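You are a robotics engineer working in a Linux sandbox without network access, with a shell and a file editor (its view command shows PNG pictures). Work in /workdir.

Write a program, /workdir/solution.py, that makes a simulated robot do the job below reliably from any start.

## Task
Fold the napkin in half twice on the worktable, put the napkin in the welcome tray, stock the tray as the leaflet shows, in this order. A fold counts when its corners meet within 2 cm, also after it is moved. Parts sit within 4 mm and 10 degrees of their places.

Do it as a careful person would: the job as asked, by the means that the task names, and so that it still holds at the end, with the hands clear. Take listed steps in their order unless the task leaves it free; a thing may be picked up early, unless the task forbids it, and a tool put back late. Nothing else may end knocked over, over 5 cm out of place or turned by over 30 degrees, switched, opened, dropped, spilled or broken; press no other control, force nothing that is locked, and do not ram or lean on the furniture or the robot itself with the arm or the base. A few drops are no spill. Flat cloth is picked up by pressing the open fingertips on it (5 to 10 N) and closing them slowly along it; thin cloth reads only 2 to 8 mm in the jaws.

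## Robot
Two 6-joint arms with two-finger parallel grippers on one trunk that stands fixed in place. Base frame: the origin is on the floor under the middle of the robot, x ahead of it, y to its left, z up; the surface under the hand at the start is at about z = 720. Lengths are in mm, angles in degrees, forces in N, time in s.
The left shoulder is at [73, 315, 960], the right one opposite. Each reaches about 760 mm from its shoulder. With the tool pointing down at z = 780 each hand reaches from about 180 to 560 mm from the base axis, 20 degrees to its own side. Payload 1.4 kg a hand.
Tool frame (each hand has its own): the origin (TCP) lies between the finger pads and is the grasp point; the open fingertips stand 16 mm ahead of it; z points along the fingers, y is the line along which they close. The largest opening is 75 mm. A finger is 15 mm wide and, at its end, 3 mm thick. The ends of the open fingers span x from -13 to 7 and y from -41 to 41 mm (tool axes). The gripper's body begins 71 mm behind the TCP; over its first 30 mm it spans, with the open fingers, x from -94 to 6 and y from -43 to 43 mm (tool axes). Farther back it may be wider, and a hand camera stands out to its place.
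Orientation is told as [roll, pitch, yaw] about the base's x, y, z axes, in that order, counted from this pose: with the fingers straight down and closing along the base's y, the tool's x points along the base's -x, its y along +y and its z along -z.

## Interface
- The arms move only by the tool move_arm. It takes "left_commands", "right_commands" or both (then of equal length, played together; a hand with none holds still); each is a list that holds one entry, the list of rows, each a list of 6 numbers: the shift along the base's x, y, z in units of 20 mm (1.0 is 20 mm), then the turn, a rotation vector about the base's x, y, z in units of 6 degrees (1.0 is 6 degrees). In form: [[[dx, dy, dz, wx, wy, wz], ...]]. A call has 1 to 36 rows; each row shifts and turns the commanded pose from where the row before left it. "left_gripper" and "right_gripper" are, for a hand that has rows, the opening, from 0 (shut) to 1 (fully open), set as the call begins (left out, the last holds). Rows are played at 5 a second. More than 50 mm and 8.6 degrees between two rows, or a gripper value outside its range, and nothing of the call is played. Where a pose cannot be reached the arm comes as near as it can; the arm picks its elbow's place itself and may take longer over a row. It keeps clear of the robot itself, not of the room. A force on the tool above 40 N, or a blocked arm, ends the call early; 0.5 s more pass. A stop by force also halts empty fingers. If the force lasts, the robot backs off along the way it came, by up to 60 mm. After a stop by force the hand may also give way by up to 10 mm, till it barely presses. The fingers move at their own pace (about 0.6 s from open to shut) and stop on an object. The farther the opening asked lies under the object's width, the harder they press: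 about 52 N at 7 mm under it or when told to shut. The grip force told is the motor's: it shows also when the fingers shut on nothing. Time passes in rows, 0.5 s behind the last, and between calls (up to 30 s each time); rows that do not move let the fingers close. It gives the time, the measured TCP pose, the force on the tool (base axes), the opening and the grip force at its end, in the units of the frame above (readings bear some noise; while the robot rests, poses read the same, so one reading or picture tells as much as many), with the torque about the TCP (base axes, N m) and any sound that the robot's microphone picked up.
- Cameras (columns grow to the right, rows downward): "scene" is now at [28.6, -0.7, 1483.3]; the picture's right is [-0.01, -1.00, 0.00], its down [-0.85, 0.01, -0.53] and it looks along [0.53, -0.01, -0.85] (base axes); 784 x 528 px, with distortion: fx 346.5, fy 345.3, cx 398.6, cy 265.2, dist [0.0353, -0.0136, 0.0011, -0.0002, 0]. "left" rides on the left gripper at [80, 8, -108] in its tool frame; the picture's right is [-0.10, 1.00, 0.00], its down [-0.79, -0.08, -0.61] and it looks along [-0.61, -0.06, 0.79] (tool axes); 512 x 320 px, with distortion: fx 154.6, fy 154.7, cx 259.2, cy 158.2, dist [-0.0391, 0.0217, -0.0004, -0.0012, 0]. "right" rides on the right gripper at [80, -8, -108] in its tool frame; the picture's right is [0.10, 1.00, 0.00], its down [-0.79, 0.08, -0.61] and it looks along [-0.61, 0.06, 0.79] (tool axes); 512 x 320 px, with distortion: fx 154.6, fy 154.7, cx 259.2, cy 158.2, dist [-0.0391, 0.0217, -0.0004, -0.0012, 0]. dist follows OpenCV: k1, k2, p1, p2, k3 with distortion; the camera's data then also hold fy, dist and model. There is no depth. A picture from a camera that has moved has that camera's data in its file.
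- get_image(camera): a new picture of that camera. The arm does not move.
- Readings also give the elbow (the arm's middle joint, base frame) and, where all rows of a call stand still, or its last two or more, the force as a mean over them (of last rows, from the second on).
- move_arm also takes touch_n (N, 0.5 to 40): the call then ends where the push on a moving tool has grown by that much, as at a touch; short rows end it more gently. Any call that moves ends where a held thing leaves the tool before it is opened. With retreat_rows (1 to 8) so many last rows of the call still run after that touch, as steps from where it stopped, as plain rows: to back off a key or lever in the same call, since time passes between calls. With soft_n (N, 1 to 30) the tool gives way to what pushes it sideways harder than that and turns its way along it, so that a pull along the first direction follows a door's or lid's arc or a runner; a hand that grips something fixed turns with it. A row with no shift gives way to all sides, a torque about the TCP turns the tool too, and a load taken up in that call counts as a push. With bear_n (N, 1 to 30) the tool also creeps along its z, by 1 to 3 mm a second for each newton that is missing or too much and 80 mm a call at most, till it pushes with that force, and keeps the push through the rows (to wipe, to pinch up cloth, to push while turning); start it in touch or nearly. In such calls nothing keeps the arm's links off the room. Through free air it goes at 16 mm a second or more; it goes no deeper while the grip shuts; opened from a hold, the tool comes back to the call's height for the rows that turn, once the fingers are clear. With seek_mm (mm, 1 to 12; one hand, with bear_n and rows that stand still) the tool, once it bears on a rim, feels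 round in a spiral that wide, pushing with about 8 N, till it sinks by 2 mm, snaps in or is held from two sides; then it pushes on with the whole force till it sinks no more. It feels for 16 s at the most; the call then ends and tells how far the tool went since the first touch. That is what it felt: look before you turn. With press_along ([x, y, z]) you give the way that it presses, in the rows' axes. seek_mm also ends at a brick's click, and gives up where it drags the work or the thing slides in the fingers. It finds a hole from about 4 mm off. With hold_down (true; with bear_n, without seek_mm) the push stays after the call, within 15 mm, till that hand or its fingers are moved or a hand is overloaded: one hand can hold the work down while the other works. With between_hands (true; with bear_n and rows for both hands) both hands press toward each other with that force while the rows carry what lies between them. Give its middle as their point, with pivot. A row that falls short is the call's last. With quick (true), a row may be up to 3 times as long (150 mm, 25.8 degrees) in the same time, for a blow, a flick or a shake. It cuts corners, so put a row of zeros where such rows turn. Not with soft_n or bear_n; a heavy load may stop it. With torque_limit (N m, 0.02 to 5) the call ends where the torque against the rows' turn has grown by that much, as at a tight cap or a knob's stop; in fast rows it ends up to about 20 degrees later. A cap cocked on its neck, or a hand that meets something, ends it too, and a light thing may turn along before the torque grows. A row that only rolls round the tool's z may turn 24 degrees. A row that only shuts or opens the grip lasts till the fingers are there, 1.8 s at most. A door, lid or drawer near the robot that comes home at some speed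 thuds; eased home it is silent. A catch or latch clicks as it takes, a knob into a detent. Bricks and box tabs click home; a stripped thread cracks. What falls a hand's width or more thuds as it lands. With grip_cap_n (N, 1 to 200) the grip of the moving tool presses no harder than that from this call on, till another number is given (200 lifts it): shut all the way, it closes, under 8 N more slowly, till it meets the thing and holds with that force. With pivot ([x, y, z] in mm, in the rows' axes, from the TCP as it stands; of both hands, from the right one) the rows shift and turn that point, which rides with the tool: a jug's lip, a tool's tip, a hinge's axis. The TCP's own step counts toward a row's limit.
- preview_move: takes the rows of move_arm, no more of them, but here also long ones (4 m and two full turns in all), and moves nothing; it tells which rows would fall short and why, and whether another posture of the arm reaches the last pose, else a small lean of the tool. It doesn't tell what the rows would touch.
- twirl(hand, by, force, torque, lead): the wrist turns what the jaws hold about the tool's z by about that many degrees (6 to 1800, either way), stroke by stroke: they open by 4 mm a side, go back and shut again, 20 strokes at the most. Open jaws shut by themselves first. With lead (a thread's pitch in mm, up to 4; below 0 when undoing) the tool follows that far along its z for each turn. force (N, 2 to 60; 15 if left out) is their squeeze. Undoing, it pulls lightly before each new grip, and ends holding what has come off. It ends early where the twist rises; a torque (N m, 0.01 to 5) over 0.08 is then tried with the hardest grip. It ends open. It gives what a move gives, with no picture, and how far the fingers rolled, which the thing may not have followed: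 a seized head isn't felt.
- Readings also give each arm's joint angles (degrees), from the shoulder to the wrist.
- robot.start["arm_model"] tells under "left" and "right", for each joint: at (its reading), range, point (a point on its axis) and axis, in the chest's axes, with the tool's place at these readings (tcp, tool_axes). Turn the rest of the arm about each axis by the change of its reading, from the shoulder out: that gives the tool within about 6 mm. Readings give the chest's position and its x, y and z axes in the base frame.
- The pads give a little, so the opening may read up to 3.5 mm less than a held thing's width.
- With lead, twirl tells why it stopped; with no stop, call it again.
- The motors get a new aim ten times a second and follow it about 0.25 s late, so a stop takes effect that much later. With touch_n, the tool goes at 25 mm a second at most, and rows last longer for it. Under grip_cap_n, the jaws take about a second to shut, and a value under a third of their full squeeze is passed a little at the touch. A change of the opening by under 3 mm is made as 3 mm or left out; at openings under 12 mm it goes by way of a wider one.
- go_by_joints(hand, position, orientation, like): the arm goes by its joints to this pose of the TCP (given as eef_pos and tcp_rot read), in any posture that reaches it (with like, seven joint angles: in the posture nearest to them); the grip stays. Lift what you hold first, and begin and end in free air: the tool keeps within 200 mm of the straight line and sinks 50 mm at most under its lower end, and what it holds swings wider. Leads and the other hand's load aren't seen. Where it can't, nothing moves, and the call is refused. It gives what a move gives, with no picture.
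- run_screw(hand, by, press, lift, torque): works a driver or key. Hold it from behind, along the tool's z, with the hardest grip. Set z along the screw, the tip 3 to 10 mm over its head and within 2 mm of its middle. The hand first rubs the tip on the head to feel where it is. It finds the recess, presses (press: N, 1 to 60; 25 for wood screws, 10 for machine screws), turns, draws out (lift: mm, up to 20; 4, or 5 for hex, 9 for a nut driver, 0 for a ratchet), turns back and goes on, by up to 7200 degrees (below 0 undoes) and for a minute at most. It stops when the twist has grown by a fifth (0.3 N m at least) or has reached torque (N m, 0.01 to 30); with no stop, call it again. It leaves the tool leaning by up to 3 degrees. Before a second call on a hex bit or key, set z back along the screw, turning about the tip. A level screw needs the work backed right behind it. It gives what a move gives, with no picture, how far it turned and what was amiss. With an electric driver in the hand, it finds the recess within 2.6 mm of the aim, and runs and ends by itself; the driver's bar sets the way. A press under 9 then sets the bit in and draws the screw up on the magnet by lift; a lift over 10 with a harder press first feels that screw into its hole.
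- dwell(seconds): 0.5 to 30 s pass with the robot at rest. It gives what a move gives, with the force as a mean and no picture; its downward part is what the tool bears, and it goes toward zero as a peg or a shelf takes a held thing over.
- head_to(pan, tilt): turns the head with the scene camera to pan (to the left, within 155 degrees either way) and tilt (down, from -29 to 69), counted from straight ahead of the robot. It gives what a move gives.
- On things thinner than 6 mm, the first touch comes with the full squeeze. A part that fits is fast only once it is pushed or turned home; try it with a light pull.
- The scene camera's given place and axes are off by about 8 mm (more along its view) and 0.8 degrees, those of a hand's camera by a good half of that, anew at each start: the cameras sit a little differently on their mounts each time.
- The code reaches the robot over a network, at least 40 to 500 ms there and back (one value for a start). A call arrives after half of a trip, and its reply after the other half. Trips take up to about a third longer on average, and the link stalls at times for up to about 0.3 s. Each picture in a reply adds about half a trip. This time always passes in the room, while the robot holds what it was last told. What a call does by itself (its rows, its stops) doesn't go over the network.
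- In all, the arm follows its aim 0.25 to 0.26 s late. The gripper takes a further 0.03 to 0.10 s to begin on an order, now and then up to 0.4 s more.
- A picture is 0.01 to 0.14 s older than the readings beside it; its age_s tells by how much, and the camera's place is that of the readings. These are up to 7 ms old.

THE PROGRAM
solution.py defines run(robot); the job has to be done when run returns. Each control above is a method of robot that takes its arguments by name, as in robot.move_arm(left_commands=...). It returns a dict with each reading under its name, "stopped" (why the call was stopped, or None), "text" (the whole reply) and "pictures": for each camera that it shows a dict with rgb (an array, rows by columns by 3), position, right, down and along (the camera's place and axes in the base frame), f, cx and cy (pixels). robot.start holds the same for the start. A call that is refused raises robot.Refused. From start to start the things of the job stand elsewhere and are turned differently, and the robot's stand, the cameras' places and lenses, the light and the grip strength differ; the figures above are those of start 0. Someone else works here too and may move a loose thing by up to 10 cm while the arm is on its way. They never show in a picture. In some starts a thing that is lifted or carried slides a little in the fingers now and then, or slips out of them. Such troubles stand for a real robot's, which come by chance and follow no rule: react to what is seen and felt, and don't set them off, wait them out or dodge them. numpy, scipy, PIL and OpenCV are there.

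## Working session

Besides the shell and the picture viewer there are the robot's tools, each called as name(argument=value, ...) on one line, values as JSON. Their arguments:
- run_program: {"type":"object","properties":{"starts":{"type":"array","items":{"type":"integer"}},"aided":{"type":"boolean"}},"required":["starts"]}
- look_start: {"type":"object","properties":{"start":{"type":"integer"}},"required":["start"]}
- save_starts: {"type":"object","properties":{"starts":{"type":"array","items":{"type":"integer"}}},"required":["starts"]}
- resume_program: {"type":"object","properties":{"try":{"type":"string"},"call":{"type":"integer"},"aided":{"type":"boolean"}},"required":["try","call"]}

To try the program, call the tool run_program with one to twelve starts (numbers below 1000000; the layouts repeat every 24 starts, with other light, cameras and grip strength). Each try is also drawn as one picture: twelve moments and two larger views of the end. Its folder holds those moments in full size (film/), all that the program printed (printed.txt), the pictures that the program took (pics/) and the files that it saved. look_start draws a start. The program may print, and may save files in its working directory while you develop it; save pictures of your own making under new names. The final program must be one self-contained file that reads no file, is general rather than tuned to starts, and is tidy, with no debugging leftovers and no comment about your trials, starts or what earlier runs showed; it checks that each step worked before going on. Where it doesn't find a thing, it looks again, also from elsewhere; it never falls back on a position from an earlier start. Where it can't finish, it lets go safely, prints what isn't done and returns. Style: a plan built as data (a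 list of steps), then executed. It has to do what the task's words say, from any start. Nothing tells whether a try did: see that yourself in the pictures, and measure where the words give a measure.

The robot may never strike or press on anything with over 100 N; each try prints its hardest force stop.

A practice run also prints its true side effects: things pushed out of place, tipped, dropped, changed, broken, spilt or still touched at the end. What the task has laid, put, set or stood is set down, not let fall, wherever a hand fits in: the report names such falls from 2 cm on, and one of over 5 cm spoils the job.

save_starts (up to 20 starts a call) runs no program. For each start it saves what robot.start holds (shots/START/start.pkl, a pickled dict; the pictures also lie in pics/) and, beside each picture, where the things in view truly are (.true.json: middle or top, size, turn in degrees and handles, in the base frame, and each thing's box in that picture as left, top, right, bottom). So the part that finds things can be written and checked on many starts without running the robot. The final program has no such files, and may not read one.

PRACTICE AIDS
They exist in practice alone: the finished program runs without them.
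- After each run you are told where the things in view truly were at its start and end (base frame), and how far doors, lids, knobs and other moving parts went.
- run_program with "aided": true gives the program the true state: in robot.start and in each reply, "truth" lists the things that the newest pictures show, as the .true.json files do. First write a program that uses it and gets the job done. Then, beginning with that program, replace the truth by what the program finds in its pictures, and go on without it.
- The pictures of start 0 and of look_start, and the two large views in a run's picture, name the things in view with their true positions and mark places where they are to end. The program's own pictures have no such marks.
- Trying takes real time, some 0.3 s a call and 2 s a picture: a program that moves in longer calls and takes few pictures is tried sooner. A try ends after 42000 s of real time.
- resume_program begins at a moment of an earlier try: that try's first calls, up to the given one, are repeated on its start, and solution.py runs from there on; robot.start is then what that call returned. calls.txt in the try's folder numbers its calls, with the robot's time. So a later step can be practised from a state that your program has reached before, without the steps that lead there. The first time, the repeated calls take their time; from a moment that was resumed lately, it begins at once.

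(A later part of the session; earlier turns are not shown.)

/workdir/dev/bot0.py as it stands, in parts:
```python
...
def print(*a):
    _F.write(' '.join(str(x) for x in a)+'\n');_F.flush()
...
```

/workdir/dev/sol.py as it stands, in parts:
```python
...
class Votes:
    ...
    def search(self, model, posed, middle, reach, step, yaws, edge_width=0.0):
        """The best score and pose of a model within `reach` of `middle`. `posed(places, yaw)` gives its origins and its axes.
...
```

run_program(starts=[1219,1200,1205,1208,1201,1202,1204,1207,1209,1212,1213,1222], aided=true)

```text
start 1219: the program ran to its end; ended at 593 s after 264 calls; force stops 0; side effects: none; picture: runs/132_start1219/film.png
truly, at the start (base frame, mm): napkin middle [507.0, -10.0, 742.0], its own corners [[512.0, -12.0, 720.0], [553.0, -90.0, 725.0], [451.0, -44.0, 721.0], [514.0, 82.0, 721.0]], 20% lying open; worktable top [710.0, -55.0, 720.0], turned -90.0 degrees; welcome tray top [550.0, -429.0, 726.0], turned 11.0 degrees; welcome tray middle [537.0, -367.0, 734.0], turned 11.0 degrees; schnapps flask middle [648.0, 323.0, 790.0], turned -95.0 degrees; cranberry jam jar middle [621.0, 251.0, 753.0], turned -89.0 degrees; apricot jam jar middle [401.0, 247.0, 753.0], turned -89.0 degrees; little honey jar middle [546.0, 250.0, 753.0], turned -89.0 degrees; pewter cup middle [551.0, 364.0, 751.0], turned 53.0 degrees; pewter cup middle [470.0, 328.0, 751.0], turned -89.0 degrees; souvenir cow bell middle [396.0, 151.0, 736.0], turned 9.0 degrees; wooden heart middle [329.0, 349.0, 735.0], turned 8.0 degrees; pantry board middle [510.0, 289.0, 724.0], turned -89.0 degrees
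truly, at the end (base frame, mm): napkin middle [511.0, -109.0, 737.0], its own corners [[512.0, -94.0, 720.0], [516.0, -189.0, 733.0], [458.0, -104.0, 721.0], [568.0, -40.0, 721.0]], 17% lying open; worktable top [710.0, -55.0, 720.0], turned -90.0 degrees; welcome tray top [550.0, -429.0, 726.0], turned 11.0 degrees; welcome tray middle [537.0, -367.0, 734.0], turned 11.0 degrees; schnapps flask middle [426.0, -240.0, 787.0], turned -172.0 degrees; cranberry jam jar middle [480.0, -228.0, 750.0], turned -127.0 degrees; apricot jam jar middle [534.0, -221.0, 750.0], turned -109.0 degrees; little honey jar middle [588.0, -209.0, 750.0], turned -144.0 degrees; pewter cup middle [551.0, 364.0, 751.0], turned 53.0 degrees; pewter cup middle [424.0, 23.0, 742.0], turned -129.0 degrees; souvenir cow bell middle [396.0, 151.0, 736.0], turned 9.0 degrees; wooden heart middle [329.0, 349.0, 735.0], turned 8.0 degrees
EXC ise complaint
  File "/workdir/dev/sol.py", line 2362, in stock
    self.make_room(part.middle, part)
    ~~~~~~~~~~~~~~^^^^^^^^^^^^^^^^^^^
  File "/workdir/dev/sol.py", line 2346, in make_room
    raise Trouble('nothing can be taken out of the way')
sol.Trouble: nothing can be taken out of the way

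start 1200: the program ran to its end; ended at 1026 s after 448 calls; force stops 0; side effects: none; picture: runs/132_start1200/film.png
truly, at the start (base frame, mm): napkin middle [457.0, 40.0, 742.0], its own corners [[462.0, 38.0, 720.0], [503.0, -40.0, 725.0], [401.0, 6.0, 721.0], [464.0, 132.0, 721.0]], 20% lying open; worktable top [660.0, -5.0, 720.0], turned -90.0 degrees; welcome tray top [536.0, -276.0, 726.0], turned 166.0 degrees; welcome tray middle [521.0, -337.0, 734.0], turned 166.0 degrees; schnapps flask middle [333.0, 363.0, 790.0], turned -149.0 degrees; cranberry jam jar middle [661.0, 262.0, 740.0], turned -86.0 degrees; apricot jam jar middle [267.0, 301.0, 740.0], turned 87.0 degrees; little honey jar middle [602.0, 360.0, 753.0], turned -122.0 degrees; pewter cup middle [539.0, 404.0, 751.0], turned 52.0 degrees; pewter cup middle [424.0, 365.0, 751.0], turned -92.0 degrees; souvenir cow bell middle [422.0, 285.0, 757.0], turned -92.0 degrees; wooden heart middle [410.0, 481.0, 730.0], turned 179.0 degrees; pantry board middle [463.0, 324.0, 724.0], turned -92.0 degrees
truly, at the end (base frame, mm): napkin middle [357.0, -53.0, 734.0], its own corners [[421.0, -78.0, 779.0], [456.0, -86.0, 723.0], [343.0, -75.0, 721.0], [275.0, 29.0, 724.0]], 24% lying open; worktable top [660.0, -5.0, 720.0], turned -90.0 degrees; welcome tray top [536.0, -276.0, 726.0], turned 166.0 degrees; welcome tray middle [521.0, -337.0, 734.0], turned 166.0 degrees; schnapps flask middle [567.0, -499.0, 787.0], turned 179.0 degrees; cranberry jam jar middle [513.0, -484.0, 750.0], turned 49.0 degrees; apricot jam jar middle [461.0, -474.0, 750.0], turned 147.0 degrees; little honey jar middle [408.0, -459.0, 750.0], turned -66.0 degrees; pewter cup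 middle [424.0, -393.0, 748.0], turned 47.0 degrees; pewter cup middle [583.0, -432.0, 748.0], turned -12.0 degrees; souvenir cow bell middle [530.0, -421.0, 754.0], turned 166.0 degrees; wooden heart middle [475.0, -407.0, 756.0], turned 169.0 degrees

start 1205: the program ran to its end; ended at 1028 s after 508 calls; force stops 0; side effects: none; picture: runs/132_start1205/film.png
truly, at the start (base frame, mm): napkin middle [457.0, 40.0, 742.0], its own corners [[462.0, 38.0, 720.0], [503.0, -40.0, 725.0], [401.0, 6.0, 721.0], [464.0, 132.0, 721.0]], 20% lying open; worktable top [660.0, -5.0, 720.0], turned -90.0 degrees; welcome tray top [485.0, -279.0, 726.0], turned 180.0 degrees; welcome tray middle [485.0, -342.0, 734.0], turned 180.0 degrees; schnapps flask middle [541.0, 495.0, 740.0], turned 1.0 degrees; cranberry jam jar middle [592.0, 264.0, 753.0], turned -176.0 degrees; apricot jam jar middle [258.0, 251.0, 739.0], turned 107.0 degrees; little honey jar middle [644.0, 383.0, 740.0], turned -89.0 degrees; pewter cup middle [487.0, 371.0, 751.0], turned -88.0 degrees; pewter cup middle [398.0, 463.0, 736.0], turned -8.0 degrees; souvenir cow bell middle [415.0, 288.0, 757.0], turned -88.0 degrees; wooden heart middle [311.0, 468.0, 730.0], turned 8.0 degrees; pantry board middle [454.0, 329.0, 724.0], turned -88.0 degrees
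truly, at the end (base frame, mm): napkin middle [419.0, -30.0, 732.0], its own corners [[436.0, 8.0, 721.0], [521.0, 2.0, 721.0], [414.0, -60.0, 720.0], [329.0, -120.0, 725.0]], 25% lying open; worktable top [660.0, -5.0, 720.0], turned -90.0 degrees; welcome tray top [485.0, -279.0, 726.0], turned 180.0 degrees; welcome tray middle [485.0, -342.0, 734.0], turned 180.0 degrees; schnapps flask middle [565.0, -487.0, 787.0], turned 150.0 degrees; cranberry jam jar middle [513.0, -487.0, 750.0], turned 60.0 degrees; apricot jam jar middle [458.0, -486.0, 750.0], turned 26.0 degrees; little honey jar middle [403.0, -487.0, 750.0], turned 11.0 degrees; pewter cup middle [567.0, -419.0, 748.0], turned -90.0 degrees; pewter cup middle [403.0, -420.0, 748.0], turned 93.0 degrees; souvenir cow bell middle [512.0, -419.0, 754.0], turned -1.0 degrees; wooden heart middle [456.0, -420.0, 756.0], turned -2.0 degrees

start 1208: the program ran to its end; ended at 1169 s after 504 calls; force stops 0; side effects: none; picture: runs/132_start1208/film.png
truly, at the start (base frame, mm): napkin middle [457.0, -110.0, 742.0], its own corners [[462.0, -112.0, 720.0], [503.0, -190.0, 725.0], [401.0, -144.0, 721.0], [464.0, -18.0, 721.0]], 20% lying open; worktable top [660.0, -155.0, 720.0], turned -90.0 degrees; welcome tray top [424.0, -521.0, 726.0], turned -109.0 degrees; welcome tray middle [484.0, -542.0, 734.0], turned -109.0 degrees; schnapps flask middle [545.0, 251.0, 790.0], turned -126.0 degrees; cranberry jam jar middle [601.0, 118.0, 753.0], turned 89.0 degrees; apricot jam jar middle [313.0, 124.0, 753.0], turned -146.0 degrees; little honey jar middle [595.0, 184.0, 753.0], turned -83.0 degrees; pewter cup middle [263.0, 209.0, 736.0], turned -89.0 degrees; pewter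 cup middle [462.0, 259.0, 751.0], turned -26.0 degrees; souvenir cow bell middle [420.0, 140.0, 757.0], turned -90.0 degrees; wooden heart middle [370.0, 313.0, 730.0], turned 179.0 degrees; pantry board middle [460.0, 180.0, 724.0], turned -90.0 degrees
truly, at the end (base frame, mm): napkin middle [477.0, -124.0, 737.0], its own corners [[470.0, -120.0, 721.0], [501.0, -213.0, 723.0], [402.0, -140.0, 721.0], [509.0, -21.0, 721.0]], 20% lying open; worktable top [660.0, -155.0, 720.0], turned -90.0 degrees; welcome tray top [405.0, -434.0, 726.0], turned -109.0 degrees; welcome tray middle [465.0, -455.0, 734.0], turned -109.0 degrees; schnapps flask middle [629.0, -424.0, 787.0], turned 161.0 degrees; cranberry jam jar middle [610.0, -477.0, 750.0], turned -28.0 degrees; apricot jam jar middle [595.0, -529.0, 750.0], turned 174.0 degrees; little honey jar middle [574.0, -580.0, 750.0], turned -68.0 degrees; pewter cup middle [567.0, -403.0, 748.0], turned 28.0 degrees; pewter cup middle [511.0, -559.0, 748.0], turned -72.0 degrees; souvenir cow bell middle [548.0, -457.0, 754.0], turned -109.0 degrees; wooden heart middle [529.0, -507.0, 756.0], turned 71.0 degrees
EXC           ~~~~~~~~~^^^^^^^^^^^^^^^
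  File "/workdir/dev/sol.py", line 2109, in pick
    self.sight(arm, part)
    ~~~~~~~~~~^^^^^^^^^^^
  File "/workdir/dev/sol.py", line 2096, in sight
    raise Trouble(f'the {part.kind.name} is not where it was seen')
sol.Trouble: the cup is not where it was seen

start 1201: the program ran to its end; ended at 870 s after 370 calls; force stops 0; side effects: none; picture: runs/132_start1201/film.png
truly, at the start (base frame, mm): napkin middle [457.0, -60.0, 742.0], its own corners [[462.0, -62.0, 720.0], [503.0, -140.0, 725.0], [401.0, -94.0, 721.0], [464.0, 32.0, 721.0]], 20% lying open; worktable top [660.0, -105.0, 720.0], turned -90.0 degrees; welcome tray top [431.0, -384.0, 726.0], turned -90.0 degrees; welcome tray middle [494.0, -384.0, 734.0], turned -90.0 degrees; schnapps flask middle [609.0, 392.0, 740.0], turned 180.0 degrees; cranberry jam jar middle [654.0, 196.0, 740.0], turned 95.0 degrees; apricot jam jar middle [322.0, 159.0, 753.0], turned 1.0 degrees; little honey jar middle [534.0, 312.0, 753.0], turned -153.0 degrees; pewter cup middle [360.0, 285.0, 751.0], turned 122.0 degrees; pewter cup middle [420.0, 270.0, 751.0], turned -90.0 degrees; souvenir cow bell middle [420.0, 190.0, 757.0], turned -90.0 degrees; wooden heart middle [369.0, 155.0, 759.0], turned 92.0 degrees; pantry board middle [460.0, 230.0, 724.0], turned -90.0 degrees
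truly, at the end (base frame, mm): napkin middle [410.0, -45.0, 721.0], its own corners [[258.0, 101.0, 721.0], [267.0, -195.0, 721.0], [560.0, -190.0, 721.0], [555.0, 103.0, 726.0]], 99% lying open; worktable top [660.0, -105.0, 720.0], turned -90.0 degrees; welcome tray middle [454.0, -375.0, 734.0], turned -90.0 degrees; schnapps flask middle [609.0, 392.0, 740.0], turned 180.0 degrees; cranberry jam jar middle [654.0, 196.0, 740.0], turned 95.0 degrees; apricot jam jar middle [322.0, 159.0, 753.0], turned 1.0 degrees; little honey jar middle [534.0, 312.0, 753.0], turned -153.0 degrees; pewter cup middle [360.0, 285.0, 751.0], turned 122.0 degrees; pewter cup middle [420.0, 270.0, 751.0], turned -90.0 degrees; souvenir cow bell middle [420.0, 190.0, 757.0], turned -90.0 degrees; wooden heart middle [369.0, 155.0, 759.0], turned 92.0 degrees; pantry board middle [460.0, 230.0, 724.0], turned -90.0 degrees; welcome tray leaflet middle [822.0, -39.0, 853.0], turned -95.0 degrees

start 1202: the program ran to its end; ended at 662 s after 294 calls; force stops 0; side effects: none; picture: runs/132_start1202/film.png
truly, at the start (base frame, mm): napkin middle [507.0, 90.0, 742.0], its own corners [[512.0, 88.0, 720.0], [553.0, 10.0, 725.0], [451.0, 56.0, 721.0], [514.0, 182.0, 721.0]], 20% lying open; worktable top [710.0, 45.0, 720.0], turned -90.0 degrees; welcome tray top [589.0, -256.0, 726.0], turned 158.0 degrees; welcome tray middle [565.0, -314.0, 734.0], turned 158.0 degrees; schnapps flask middle [622.0, 447.0, 790.0], turned -78.0 degrees; cranberry jam jar middle [638.0, 369.0, 753.0], turned -78.0 degrees; apricot jam jar middle [387.0, 305.0, 753.0], turned -1.0 degrees; little honey jar middle [565.0, 354.0, 753.0], turned -78.0 degrees; pewter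 cup middle [501.0, 464.0, 751.0], turned 85.0 degrees; pewter cup middle [429.0, 436.0, 751.0], turned -13.0 degrees; souvenir cow bell middle [446.0, 292.0, 757.0], turned 97.0 degrees; wooden heart middle [394.0, 359.0, 759.0], turned -172.0 degrees; pantry board middle [522.0, 386.0, 724.0], turned -78.0 degrees
truly, at the end (base frame, mm): napkin middle [479.0, 109.0, 721.0], its own corners [[345.0, -53.0, 725.0], [640.0, -23.0, 722.0], [609.0, 272.0, 721.0], [318.0, 240.0, 721.0]], 99% lying open; worktable top [710.0, 45.0, 720.0], turned -90.0 degrees; welcome tray top [589.0, -256.0, 726.0], turned 158.0 degrees; welcome tray middle [565.0, -314.0, 734.0], turned 158.0 degrees; schnapps flask middle [622.0, 447.0, 790.0], turned -78.0 degrees; cranberry jam jar middle [638.0, 369.0, 753.0], turned -78.0 degrees; apricot jam jar middle [387.0, 305.0, 753.0], turned -1.0 degrees; little honey jar middle [565.0, 354.0, 753.0], turned -78.0 degrees; pewter cup middle [501.0, 464.0, 751.0], turned 85.0 degrees; pewter cup middle [429.0, 436.0, 751.0], turned -13.0 degrees; souvenir cow bell middle [446.0, 292.0, 757.0], turned 97.0 degrees; wooden heart middle [394.0, 359.0, 759.0], turned -172.0 degrees; pantry board middle [522.0, 386.0, 724.0], turned -78.0 degrees; welcome tray leaflet middle [830.0, 137.0, 853.0], turned -84.0 degrees

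start 1204: the program ran to its end; ended at 634 s after 274 calls; force stops 0; side effects: none; picture: runs/132_start1204/film.png
truly, at the start (base frame, mm): napkin middle [507.0, -60.0, 742.0], its own corners [[512.0, -62.0, 720.0], [553.0, -140.0, 725.0], [451.0, -94.0, 721.0], [514.0, 32.0, 721.0]], 20% lying open; worktable top [710.0, -105.0, 720.0], turned -90.0 degrees; welcome tray top [546.0, -400.0, 726.0], turned 156.0 degrees; welcome tray middle [520.0, -457.0, 734.0], turned 156.0 degrees; schnapps flask middle [651.0, 252.0, 790.0], turned -50.0 degrees; cranberry jam jar middle [388.0, 215.0, 753.0], turned 89.0 degrees; apricot jam jar middle [316.0, 316.0, 740.0], turned -93.0 degrees; little honey jar middle [545.0, 190.0, 753.0], turned -90.0 degrees; pewter cup middle [560.0, 358.0, 736.0], turned -4.0 degrees; pewter cup middle [647.0, 361.0, 736.0], turned 178.0 degrees; souvenir cow bell middle [470.0, 190.0, 757.0], turned -90.0 degrees; wooden heart middle [434.0, 311.0, 759.0], turned -64.0 degrees; pantry board middle [510.0, 230.0, 724.0], turned -90.0 degrees
truly, at the end (base frame, mm): napkin middle [543.0, -58.0, 726.0], its own corners [[357.0, 34.0, 721.0], [533.0, -135.0, 721.0], [625.0, -199.0, 721.0], [643.0, 65.0, 721.0]], 51% lying open; worktable top [710.0, -105.0, 720.0], turned -90.0 degrees; welcome tray top [546.0, -400.0, 726.0], turned 156.0 degrees; welcome tray middle [520.0, -457.0, 734.0], turned 156.0 degrees; schnapps flask middle [651.0, 252.0, 790.0], turned -50.0 degrees; cranberry jam jar middle [388.0, 215.0, 753.0], turned 89.0 degrees; apricot jam jar middle [316.0, 316.0, 740.0], turned -93.0 degrees; little honey jar middle [545.0, 190.0, 753.0], turned -90.0 degrees; pewter cup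 middle [560.0, 358.0, 736.0], turned -4.0 degrees; pewter cup middle [647.0, 361.0, 736.0], turned 178.0 degrees; souvenir cow bell middle [470.0, 190.0, 757.0], turned -90.0 degrees; wooden heart middle [434.0, 311.0, 759.0], turned -64.0 degrees; pantry board middle [510.0, 230.0, 724.0], turned -90.0 degrees; welcome tray leaflet middle [870.0, -46.0, 853.0], turned -108.0 degrees

start 1207: the program ran to its end; ended at 698 s after 270 calls; force stops 0; side effects: none; picture: runs/132_start1207/film.png
truly, at the start (base frame, mm): napkin middle [507.0, -110.0, 742.0], its own corners [[512.0, -112.0, 720.0], [553.0, -190.0, 725.0], [451.0, -144.0, 721.0], [514.0, -18.0, 721.0]], 20% lying open; worktable top [710.0, -155.0, 720.0], turned -90.0 degrees; welcome tray top [506.0, -583.0, 726.0], turned -81.0 degrees; welcome tray middle [568.0, -573.0, 734.0], turned -81.0 degrees; schnapps flask middle [639.0, 242.0, 790.0], turned -35.0 degrees; cranberry jam jar middle [654.0, 165.0, 753.0], turned 92.0 degrees; apricot jam jar middle [378.0, 53.0, 740.0], turned 176.0 degrees; little honey jar middle [547.0, 137.0, 753.0], turned -92.0 degrees; pewter cup middle [408.0, 206.0, 751.0], turned 5.0 degrees; pewter cup middle [549.0, 315.0, 736.0], turned 173.0 degrees; souvenir cow bell middle [472.0, 140.0, 757.0], turned -92.0 degrees; wooden heart middle [413.0, 261.0, 759.0], turned 108.0 degrees; pantry board middle [513.0, 178.0, 724.0], turned -92.0 degrees
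truly, at the end (base frame, mm): napkin middle [476.0, -111.0, 731.0], its own corners [[347.0, -12.0, 722.0], [432.0, -115.0, 721.0], [631.0, -172.0, 721.0], [449.0, -129.0, 721.0]], 30% lying open; worktable top [710.0, -155.0, 720.0], turned -90.0 degrees; welcome tray middle [509.0, -467.0, 734.0], turned -82.0 degrees; schnapps flask middle [639.0, 242.0, 790.0], turned -35.0 degrees; cranberry jam jar middle [654.0, 165.0, 753.0], turned 92.0 degrees; apricot jam jar middle [447.0, 350.0, 744.0], turned -28.0 degrees; little honey jar middle [547.0, 137.0, 753.0], turned -92.0 degrees; pewter cup middle [408.0, 206.0, 751.0], turned 5.0 degrees; pewter cup middle [549.0, 315.0, 736.0], turned 173.0 degrees; souvenir cow bell middle [472.0, 140.0, 757.0], turned -92.0 degrees; wooden heart middle [413.0, 261.0, 759.0], turned 108.0 degrees; welcome tray leaflet middle [836.0, -97.0, 853.0], turned -84.0 degrees; pantry board middle [513.0, 178.0, 724.0], turned -92.0 degrees

start 1209: the program ran to its end; ended at 734 s after 297 calls; force stops 0; side effects: none; picture: runs/132_start1209/film.png
truly, at the start (base frame, mm): napkin middle [507.0, -110.0, 742.0], its own corners [[512.0, -112.0, 720.0], [553.0, -190.0, 725.0], [451.0, -144.0, 721.0], [514.0, -18.0, 721.0]], 20% lying open; worktable top [710.0, -155.0, 720.0], turned -90.0 degrees; welcome tray top [520.0, -568.0, 726.0], turned -16.0 degrees; welcome tray middle [537.0, -507.0, 734.0], turned -16.0 degrees; schnapps flask middle [644.0, 270.0, 790.0], turned 3.0 degrees; cranberry jam jar middle [699.0, 158.0, 740.0], turned 92.0 degrees; apricot jam jar middle [399.0, 180.0, 753.0], turned -168.0 degrees; little honey jar middle [541.0, 152.0, 753.0], turned -90.0 degrees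; pewter cup middle [548.0, 261.0, 751.0], turned -29.0 degrees; pewter cup middle [380.0, 58.0, 736.0], turned 178.0 degrees; souvenir cow bell middle [466.0, 153.0, 757.0], turned -90.0 degrees; wooden heart middle [369.0, 243.0, 759.0], turned 150.0 degrees; pantry board middle [507.0, 193.0, 724.0], turned -90.0 degrees
truly, at the end (base frame, mm): napkin middle [525.0, -81.0, 722.0], its own corners [[628.0, -230.0, 721.0], [643.0, 37.0, 721.0], [401.0, 73.0, 723.0], [368.0, -215.0, 728.0]], 85% lying open; worktable top [710.0, -155.0, 720.0], turned -90.0 degrees; welcome tray middle [508.0, -500.0, 734.0], turned -17.0 degrees; schnapps flask middle [644.0, 270.0, 790.0], turned 3.0 degrees; cranberry jam jar middle [699.0, 158.0, 740.0], turned 92.0 degrees; apricot jam jar middle [399.0, 180.0, 753.0], turned -168.0 degrees; little honey jar middle [541.0, 152.0, 753.0], turned -90.0 degrees; pewter cup middle [548.0, 261.0, 751.0], turned -29.0 degrees; pewter cup middle [437.0, 369.0, 742.0], turned -108.0 degrees; souvenir cow bell middle [466.0, 153.0, 757.0], turned -90.0 degrees; wooden heart middle [369.0, 243.0, 759.0], turned 150.0 degrees; pantry board middle [507.0, 193.0, 724.0], turned -90.0 degrees; welcome tray leaflet middle [876.0, -94.0, 853.0], turned -108.0 degrees

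start 1212: the program ran to its end; ended at 759 s after 322 calls; force stops 0; side effects: none; picture: runs/132_start1212/film.png
truly, at the start (base frame, mm): napkin middle [507.0, 90.0, 742.0], its own corners [[512.0, 88.0, 720.0], [553.0, 10.0, 725.0], [451.0, 56.0, 721.0], [514.0, 182.0, 721.0]], 20% lying open; worktable top [710.0, 45.0, 720.0], turned -90.0 degrees; welcome tray top [476.0, -158.0, 726.0], turned -173.0 degrees; welcome tray middle [484.0, -220.0, 734.0], turned -173.0 degrees; schnapps flask middle [739.0, 458.0, 740.0], turned -86.0 degrees; cranberry jam jar middle [662.0, 263.0, 740.0], turned 9.0 degrees; apricot jam jar middle [397.0, 311.0, 753.0], turned 63.0 degrees; little honey jar middle [552.0, 342.0, 753.0], turned -86.0 degrees; pewter cup middle [659.0, 370.0, 751.0], turned 114.0 degrees; pewter cup middle [460.0, 437.0, 751.0], turned -21.0 degrees; souvenir cow bell middle [478.0, 337.0, 757.0], turned -86.0 degrees; wooden heart middle [587.0, 460.0, 759.0], turned -92.0 degrees; pantry board middle [515.0, 380.0, 724.0], turned -86.0 degrees
truly, at the end (base frame, mm): napkin middle [460.0, 137.0, 724.0], its own corners [[335.0, 16.0, 740.0], [330.0, 255.0, 734.0], [559.0, 287.0, 723.0], [606.0, 6.0, 725.0]], 83% lying open; worktable top [710.0, 45.0, 720.0], turned -90.0 degrees; welcome tray top [477.0, -190.0, 726.0], turned -173.0 degrees; welcome tray middle [484.0, -252.0, 734.0], turned -173.0 degrees; schnapps flask middle [739.0, 458.0, 740.0], turned -86.0 degrees; cranberry jam jar middle [425.0, 542.0, 740.0], turned 0.0 degrees; apricot jam jar middle [397.0, 311.0, 753.0], turned 63.0 degrees; little honey jar middle [552.0, 342.0, 753.0], turned -86.0 degrees; pewter cup middle [659.0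, 370.0, 751.0], turned 114.0 degrees; pewter cup middle [460.0, 437.0, 751.0], turned -21.0 degrees; pantry board middle [515.0, 380.0, 724.0], turned -86.0 degrees

start 1213: the program ran to its end; ended at 761 s after 298 calls; force stops 0; side effects: none; picture: runs/132_start1213/film.png
truly, at the start (base frame, mm): napkin middle [454.0, -25.0, 744.0], its own corners [[460.0, -11.0, 721.0], [500.0, -105.0, 721.0], [404.0, -33.0, 721.0], [461.0, 56.0, 721.0]], 20% lying open; worktable top [660.0, -55.0, 720.0], turned -90.0 degrees; welcome tray top [493.0, -224.0, 726.0], turned 180.0 degrees; welcome tray middle [492.0, -287.0, 734.0], turned 180.0 degrees; schnapps flask middle [686.0, 344.0, 740.0], turned 92.0 degrees; cranberry jam jar middle [660.0, 233.0, 740.0], turned -89.0 degrees; apricot jam jar middle [358.0, 226.0, 753.0], turned -20.0 degrees; little honey jar middle [495.0, 243.0, 753.0], turned -88.0 degrees; pewter cup middle [485.0, 360.0, 751.0], turned 12.0 degrees; pewter cup middle [418.0, 320.0, 751.0], turned -88.0 degrees; souvenir cow bell middle [363.0, 360.0, 757.0], turned 123.0 degrees; wooden heart middle [320.0, 304.0, 759.0], turned -89.0 degrees; pantry board middle [459.0, 282.0, 724.0], turned -88.0 degrees
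truly, at the end (base frame, mm): napkin middle [402.0, 29.0, 723.0], its own corners [[515.0, 179.0, 721.0], [543.0, -106.0, 721.0], [265.0, -116.0, 729.0], [245.0, 150.0, 722.0]], 89% lying open; worktable top [660.0, -55.0, 720.0], turned -90.0 degrees; welcome tray top [479.0, -281.0, 726.0], turned -180.0 degrees; welcome tray middle [479.0, -344.0, 734.0], turned -180.0 degrees; schnapps flask middle [686.0, 344.0, 740.0], turned 92.0 degrees; apricot jam jar middle [358.0, 226.0, 753.0], turned -20.0 degrees; little honey jar middle [495.0, 243.0, 753.0], turned -88.0 degrees; welcome tray leaflet middle [783.0, -178.0, 853.0], turned -103.0 degrees; pantry board middle [459.0, 282.0, 724.0], turned -88.0 degrees

start 1222: the program ran to its end; ended at 764 s after 303 calls; force stops 0; side effects: none; picture: runs/132_start1222/film.png
truly, at the start (base frame, mm): napkin middle [507.0, -10.0, 742.0], its own corners [[512.0, -12.0, 720.0], [553.0, -90.0, 725.0], [451.0, -44.0, 721.0], [514.0, 82.0, 721.0]], 20% lying open; worktable top [710.0, -55.0, 720.0], turned -90.0 degrees; welcome tray top [488.0, -397.0, 726.0], turned -100.0 degrees; welcome tray middle [550.0, -408.0, 734.0], turned -100.0 degrees; schnapps flask middle [611.0, 434.0, 740.0], turned 1.0 degrees; cranberry jam jar middle [620.0, 240.0, 753.0], turned -90.0 degrees; apricot jam jar middle [388.0, 218.0, 753.0], turned -89.0 degrees; little honey jar middle [313.0, 330.0, 739.0], turned -91.0 degrees; pewter cup middle [545.0, 320.0, 751.0], turned -90.0 degrees; pewter cup middle [473.0, 347.0, 751.0], turned 90.0 degrees; souvenir cow bell middle [470.0, 240.0, 757.0], turned -90.0 degrees; wooden heart middle [412.0, 352.0, 759.0], turned 38.0 degrees; pantry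 board middle [510.0, 280.0, 724.0], turned -90.0 degrees
truly, at the end (base frame, mm): napkin middle [467.0, -12.0, 723.0], its own corners [[612.0, -160.0, 724.0], [328.0, -149.0, 726.0], [333.0, 126.0, 733.0], [600.0, 133.0, 724.0]], 89% lying open; worktable top [710.0, -55.0, 720.0], turned -90.0 degrees; welcome tray top [458.0, -390.0, 726.0], turned -100.0 degrees; welcome tray middle [520.0, -401.0, 734.0], turned -100.0 degrees; schnapps flask middle [611.0, 434.0, 740.0], turned 1.0 degrees; cranberry jam jar middle [620.0, 240.0, 753.0], turned -90.0 degrees; apricot jam jar middle [388.0, 218.0, 753.0], turned -89.0 degrees; little honey jar middle [313.0, 330.0, 739.0], turned -91.0 degrees; pewter cup middle [545.0, 320.0, 751.0], turned -90.0 degrees; pewter cup middle [473.0, 347.0, 751.0], turned 90.0 degrees; souvenir cow bell middle [470.0, 240.0, 757.0], turned -90.0 degrees; wooden heart middle [412.0, 352.0, 759.0], turned 38.0 degrees; pantry board middle [510.0, 280.0, 724.0], turned -90.0 degrees
```

```bash
cd /workdir/dev; cat > t225.py <<'E'
import glob,re,sys,numpy as np
for d in sorted(glob.glob(f'/workdir/runs/{sys.argv[1]}_start*/log.txt')):
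    out=[]; kind=None
    for l in open(d):
        if "'tauten'" in l: out.append(' T'+l.split("'tauten', ")[1].strip()[:-1].replace(', ',','))
        if ' PLAN ' in l: kind='pull'
        elif '  grip' in l and kind=='pull': kind='lay'
        m=re.search(r'CLOTH area ([\d.]+) sides \[(.*?)\] blunt \[(.*?)\]',l)
        if m and kind:
            a=float(m[1]); s=np.array(m[2].split(),float)-291.5; b=np.array(m[3].split(),float)
            out.append((' | ' if kind=='lay' else ' > ')+('%.2f %.0f %.0f'%(a,np.abs(s).max(),b.max()) if a>.8 else '%.2f'%a)); kind=None
        if re.search(r'RES|TROUBLE|DID',l): out.append(' {'+l.split('r] ')[1].strip()[:90]+' @'+l.split('r]')[0].split()[-1]+'}')
    if out and any('|' in o for o in out): print(d[-12:-8],''.join(out))
E
python t225.py 132; for s in 1219 1208; do echo == $s; grep -E "TROUBLE|SEATED|PICK|OBSERVE|SIGHT" ../runs/132_start$s/log.txt | tail -32 | cut -c1-230; done
```

```text
1201  {TROUBLE the napkin is not in the fingers ['spread', 'lay', 'pinch', 'check_held'] @186} | 0.19 | 0.60 | 0.92 22 5 > 0.96 12 5 > 0.97 10 3 T(1,0.5),[-5,-4,2,-7,-10,-4] > 0.98 8 3 T(1,0.15),[-6,-6,0,-6,-2,2] > 0.97 12 3 T(0,0.5),[-6,-6,0,-9,-4,-1] > 0.98 12 5 | 0.97 12 5 > 0.98 10 4 > 0.98 8 4 T(1,0.5),[-4,1,-4,-4,-6,-2] > 0.97 8 4 T(0,0.15),[-7,-3,-6,-4,-6,-4] > 0.98 8 4 T(0,0.85),[1,2,-5,-5,-6,-4] > 0.99 8 3 | 0.93 20 6 > 0.96 10 3 > 0.97 8 3 T(1,0.5),[-6,-3,2,-2,-9,-6] > 0.98 8 4 T(0,0.15),[-8,-6,-1,-1,-5,-2] > 0.99 8 1 T(1,0.85),[0,-1,0,-1,-5,-2]
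1202  | 0.80 | 0.92 20 7 > 0.97 8 5 > 0.99 6 3 T(1,0.5),[-1,0,-2,-2,-6,0] > 0.99 4 4 T(0,0.85),[-3,-3,-5,1,0,2] > 0.99 4 3 {RES spread 112 3.6 @647} | 0.51 {RES strip True [5, 12] @792} | 0.50 {RES swivel True [4, 12] @850} | 0.26 {RES packet True 18 [144. 149. 148. 153.] [6. 4. 5. 5.] @1152} {RES trouble the napkin is not in the fingers @1235} | 0.26 | 0.31 | 0.57 | 0.96 12 8 > 1.00 2 5
1204  | 0.69 | 0.90 22 6 > 0.95 14 4 > 0.98 8 3 T(1,0.5),[-2,2,0,-1,-7,-6] > 0.99 6 3 T(0,0.15),[-3,-2,0,4,2,-2] > 0.99 4 2 {RES spread 118 3.8 @696} | 0.50 {RES strip True [7, 12] @817} | 0.50 {RES swivel True [7, 12] @904} | 0.28 {RES packet False 45 [142. 165. 167. 149.] [10.  6. 22. 10.] @1251} | 0.30 | 0.28 | 0.29
1207  | 0.78 | 0.90 20 7 > 0.95 12 5 > 0.98 8 3 T(1,0.5),[2,-1,-2,-2,-8,-2] > 0.99 6 3 T(0,0.5),[-2,-4,-4,1,0,-2] > 0.99 4 4 {RES spread 147 4.2 @856} | 0.50 {RES strip True [2, 5] @1057} | 0.50 {RES swivel True [2, 5] @1171} | 0.26 {RES packet True 27 [141. 159. 152. 148.] [ 6.  1. 10.  9.] @1632} | 0.27 {RES tray False 25 [146. 160. 151. 149.] [13.  2. 10.  7.] @1819}
== 1219
[237 536s 752r] SIGHT cup err [-2.8  1.3 -0.3] tilt 0/0 moved [-0.8 -0.2 -0.3] score 643 fit 0.54
[240 542s 757r] PICK left cup ypl [ 0.2 -0.   0. ] w 35 pad 0.0 open 59 cost 0.0 err [-0.6  0.2 -1.2] goal None [422.2   4.5 720. ]
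[250 567s 789r] OBSERVE cpu 0.8 tray [-0.3  2.2] 0.3 [537.0, -367.0] 11.0
[250 567s 789r] TROUBLE nothing can be taken out of the way ['stock', 'make_room']
[251 567s 792r] OBSERVE cpu 0.8 tray [-0.2  2.2] 0.3 [537.0, -367.0] 11.0
[251 567s 793r] TROUBLE nothing can be taken out of the way ['stock', 'make_room']
[252 567s 795r] OBSERVE cpu 0.7 tray [-0.3  2.3] 0.3 [537.0, -367.0] 11.0
[252 567s 796r] TROUBLE nothing can be taken out of the way ['stock', 'make_room']
[253 567s 799r] OBSERVE cpu 0.7 tray [-0.2  2.2] 0.3 [537.0, -367.0] 11.0
[253 567s 799r] TROUBLE nothing can be taken out of the way ['stock', 'make_room']
[254 567s 802r] OBSERVE cpu 0.8 tray [-0.2  2.2] 0.4 [537.0, -367.0] 11.0
[254 567s 803r] TROUBLE nothing can be taken out of the way ['stock', 'make_room']
[255 567s 806r] OBSERVE cpu 0.8 tray [-0.2  2.2] 0.3 [537.0, -367.0] 11.0
[255 567s 806r] TROUBLE nothing can be taken out of the way ['stock', 'make_room']
[256 567s 809r] OBSERVE cpu 0.8 tray [-0.3  2.2] 0.3 [537.0, -367.0] 11.0
[256 567s 810r] TROUBLE nothing can be taken out of the way ['stock', 'make_room']
[257 567s 812r] OBSERVE cpu 0.8 tray [-0.2  2.3] 0.4 [537.0, -367.0] 11.0
[257 567s 813r] TROUBLE nothing can be taken out of the way ['stock', 'make_room']
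[258 567s 816r] OBSERVE cpu 0.8 tray [-0.3  2.2] 0.3 [537.0, -367.0] 11.0
[258 567s 817r] TROUBLE nothing can be taken out of the way ['stock', 'make_room']
[259 567s 819r] OBSERVE cpu 0.8 tray [-0.3  2.2] 0.3 [537.0, -367.0] 11.0
[259 567s 820r] TROUBLE nothing can be taken out of the way ['stock', 'make_room']
[260 567s 823r] OBSERVE cpu 0.8 tray [-0.2  2.2] 0.3 [537.0, -367.0] 11.0
[260 567s 823r] TROUBLE nothing can be taken out of the way ['stock', 'make_room']
[261 567s 826r] OBSERVE cpu 0.8 tray [-0.2  2.3] 0.4 [537.0, -367.0] 11.0
[261 567s 827r] TROUBLE nothing can be taken out of the way ['stock', 'make_room']
[262 567s 830r] OBSERVE cpu 0.8 tray [-0.2  2.3] 0.3 [537.0, -367.0] 11.0
[262 567s 830r] TROUBLE nothing can be taken out of the way ['stock', 'make_room']
[263 567s 833r] OBSERVE cpu 0.8 tray [-0.3  2.2] 0.3 [537.0, -367.0] 11.0
[263 567s 834r] TROUBLE nothing can be taken out of the way ['stock', 'make_room']
[264 567s 836r] OBSERVE cpu 0.8 tray [-0.3  2.3] 0.3 [537.0, -367.0] 11.0
[264 567s 837r] TROUBLE nothing can be taken out of the way ['stock', 'make_room']
== 1208
[442 990s 1391r] SIGHT cup err [80.1 37.2  6.9] tilt 88/0 moved [43.7  9.5 -4.2] score -33 fit 0.19
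[444 995s 1395r] TROUBLE the cup is not where it was seen ['stock', 'make', 'pick', 'sight']
[446 999s 1401r] OBSERVE cpu 1.1 tray [ 0.8 -0.7] 0.1 [465.0, -455.0] -109.0 cup 0 [36.4 27.7 11.1] tilt 176/0
[448 1007s 1411r] SIGHT cup err [72.6 44.2  5.4] tilt 86/0 moved [36.3 16.5 -5.7] score -52 fit 0.12
[450 1012s 1415r] TROUBLE the cup is not where it was seen ['stock', 'make', 'pick', 'sight']
[452 1016s 1420r] OBSERVE cpu 1.2 tray [ 0.9 -0.7] 0.1 [465.0, -455.0] -109.0 cup 0 [36.4 27.7 11.1] tilt 176/0
[454 1024s 1432r] SIGHT cup err [78.7 41.7  6. ] tilt 86/0 moved [42.3 14.  -5.1] score -18 fit 0.14
[456 1029s 1436r] TROUBLE the cup is not where it was seen ['stock', 'make', 'pick', 'sight']
[458 1033s 1441r] OBSERVE cpu 1.3 tray [ 0.9 -0.7] 0.1 [465.0, -455.0] -109.0 cup 0 [36.4 27.7 11.1] tilt 176/0
[460 1042s 1454r] SIGHT cup err [75.7 39.3  6.7] tilt 87/0 moved [39.3 11.6 -4.4] score -12 fit 0.26
[462 1047s 1458r] TROUBLE the cup is not where it was seen ['stock', 'make', 'pick', 'sight']
[464 1051s 1463r] OBSERVE cpu 1.2 tray [ 0.9 -0.7] 0.1 [465.0, -455.0] -109.0 cup 0 [36.4 27.7 11.1] tilt 176/0
[466 1060s 1475r] SIGHT cup err [79.5 38.6  6.4] tilt 85/0 moved [43.1 10.9 -4.7] score -23 fit 0.20
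[468 1064s 1479r] TROUBLE the cup is not where it was seen ['stock', 'make', 'pick', 'sight']
[470 1068s 1484r] OBSERVE cpu 1.2 tray [ 0.9 -0.7] 0.1 [465.0, -455.0] -109.0 cup 0 [36.4 27.7 11.1] tilt 176/0
[472 1077s 1497r] SIGHT cup err [70.6 43.2  4.5] tilt 87/0 moved [34.2 15.5 -6.6] score -77 fit 0.16
[474 1082s 1501r] TROUBLE the cup is not where it was seen ['stock', 'make', 'pick', 'sight']
[476 1086s 1506r] OBSERVE cpu 1.2 tray [ 0.9 -0.7] 0.1 [465.0, -455.0] -109.0 cup 0 [36.4 27.7 11.1] tilt 176/0
[478 1095s 1518r] SIGHT cup err [78.9 40.   6.5] tilt 85/0 moved [42.5 12.3 -4.6] score -25 fit 0.18
[480 1100s 1522r] TROUBLE the cup is not where it was seen ['stock', 'make', 'pick', 'sight']
[482 1104s 1527r] OBSERVE cpu 1.2 tray [ 0.8 -0.7] 0.1 [465.0, -455.0] -109.0 cup 0 [36.4 27.7 11.1] tilt 176/0
[484 1112s 1540r] SIGHT cup err [73.  43.9  5.6] tilt 86/0 moved [36.6 16.2 -5.5] score -28 fit 0.21
[486 1117s 1544r] TROUBLE the cup is not where it was seen ['stock', 'make', 'pick', 'sight']
[488 1121s 1549r] OBSERVE cpu 1.1 tray [ 0.8 -0.7] 0.1 [465.0, -455.0] -109.0 cup 0 [36.4 27.7 11.1] tilt 176/0
[490 1130s 1562r] SIGHT cup err [79.  40.9  6.5] tilt 85/0 moved [42.6 13.2 -4.6] score -21 fit 0.19
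[492 1135s 1566r] TROUBLE the cup is not where it was seen ['stock', 'make', 'pick', 'sight']
[494 1139s 1571r] OBSERVE cpu 1.1 tray [ 0.8 -0.6] 0.1 [465.0, -455.0] -109.0 cup 0 [36.4 27.7 11.1] tilt 176/0
[496 1147s 1582r] SIGHT cup err [73.1 45.4  5.4] tilt 86/0 moved [36.7 17.7 -5.7] score -43 fit 0.20
[498 1152s 1586r] TROUBLE the cup is not where it was seen ['stock', 'make', 'pick', 'sight']
[500 1156s 1591r] OBSERVE cpu 1.1 tray [ 0.8 -0.7] 0.1 [465.0, -455.0] -109.0 cup 0 [36.4 27.7 11.1] tilt 176/0
[502 1164s 1603r] SIGHT cup err [77.8 41.4  6.2] tilt 86/0 moved [41.4 13.7 -4.9] score -15 fit 0.12
[504 1169s 1607r] TROUBLE the cup is not where it was seen ['stock', 'make', 'pick', 'sight']Traceback (most recent call last):
  File "/workdir/dev/t225.py", line 12, in <module>
    if re.search(r'RES|TROUBLE|DID',l): out.append(' {'+l.split('r] ')[1].strip()[:90]+' @'+l.split('r]')[0].split()[-1]+'}')
                                                        ~~~~~~~~~~~~~~^^^
IndexError: list index out of range
```

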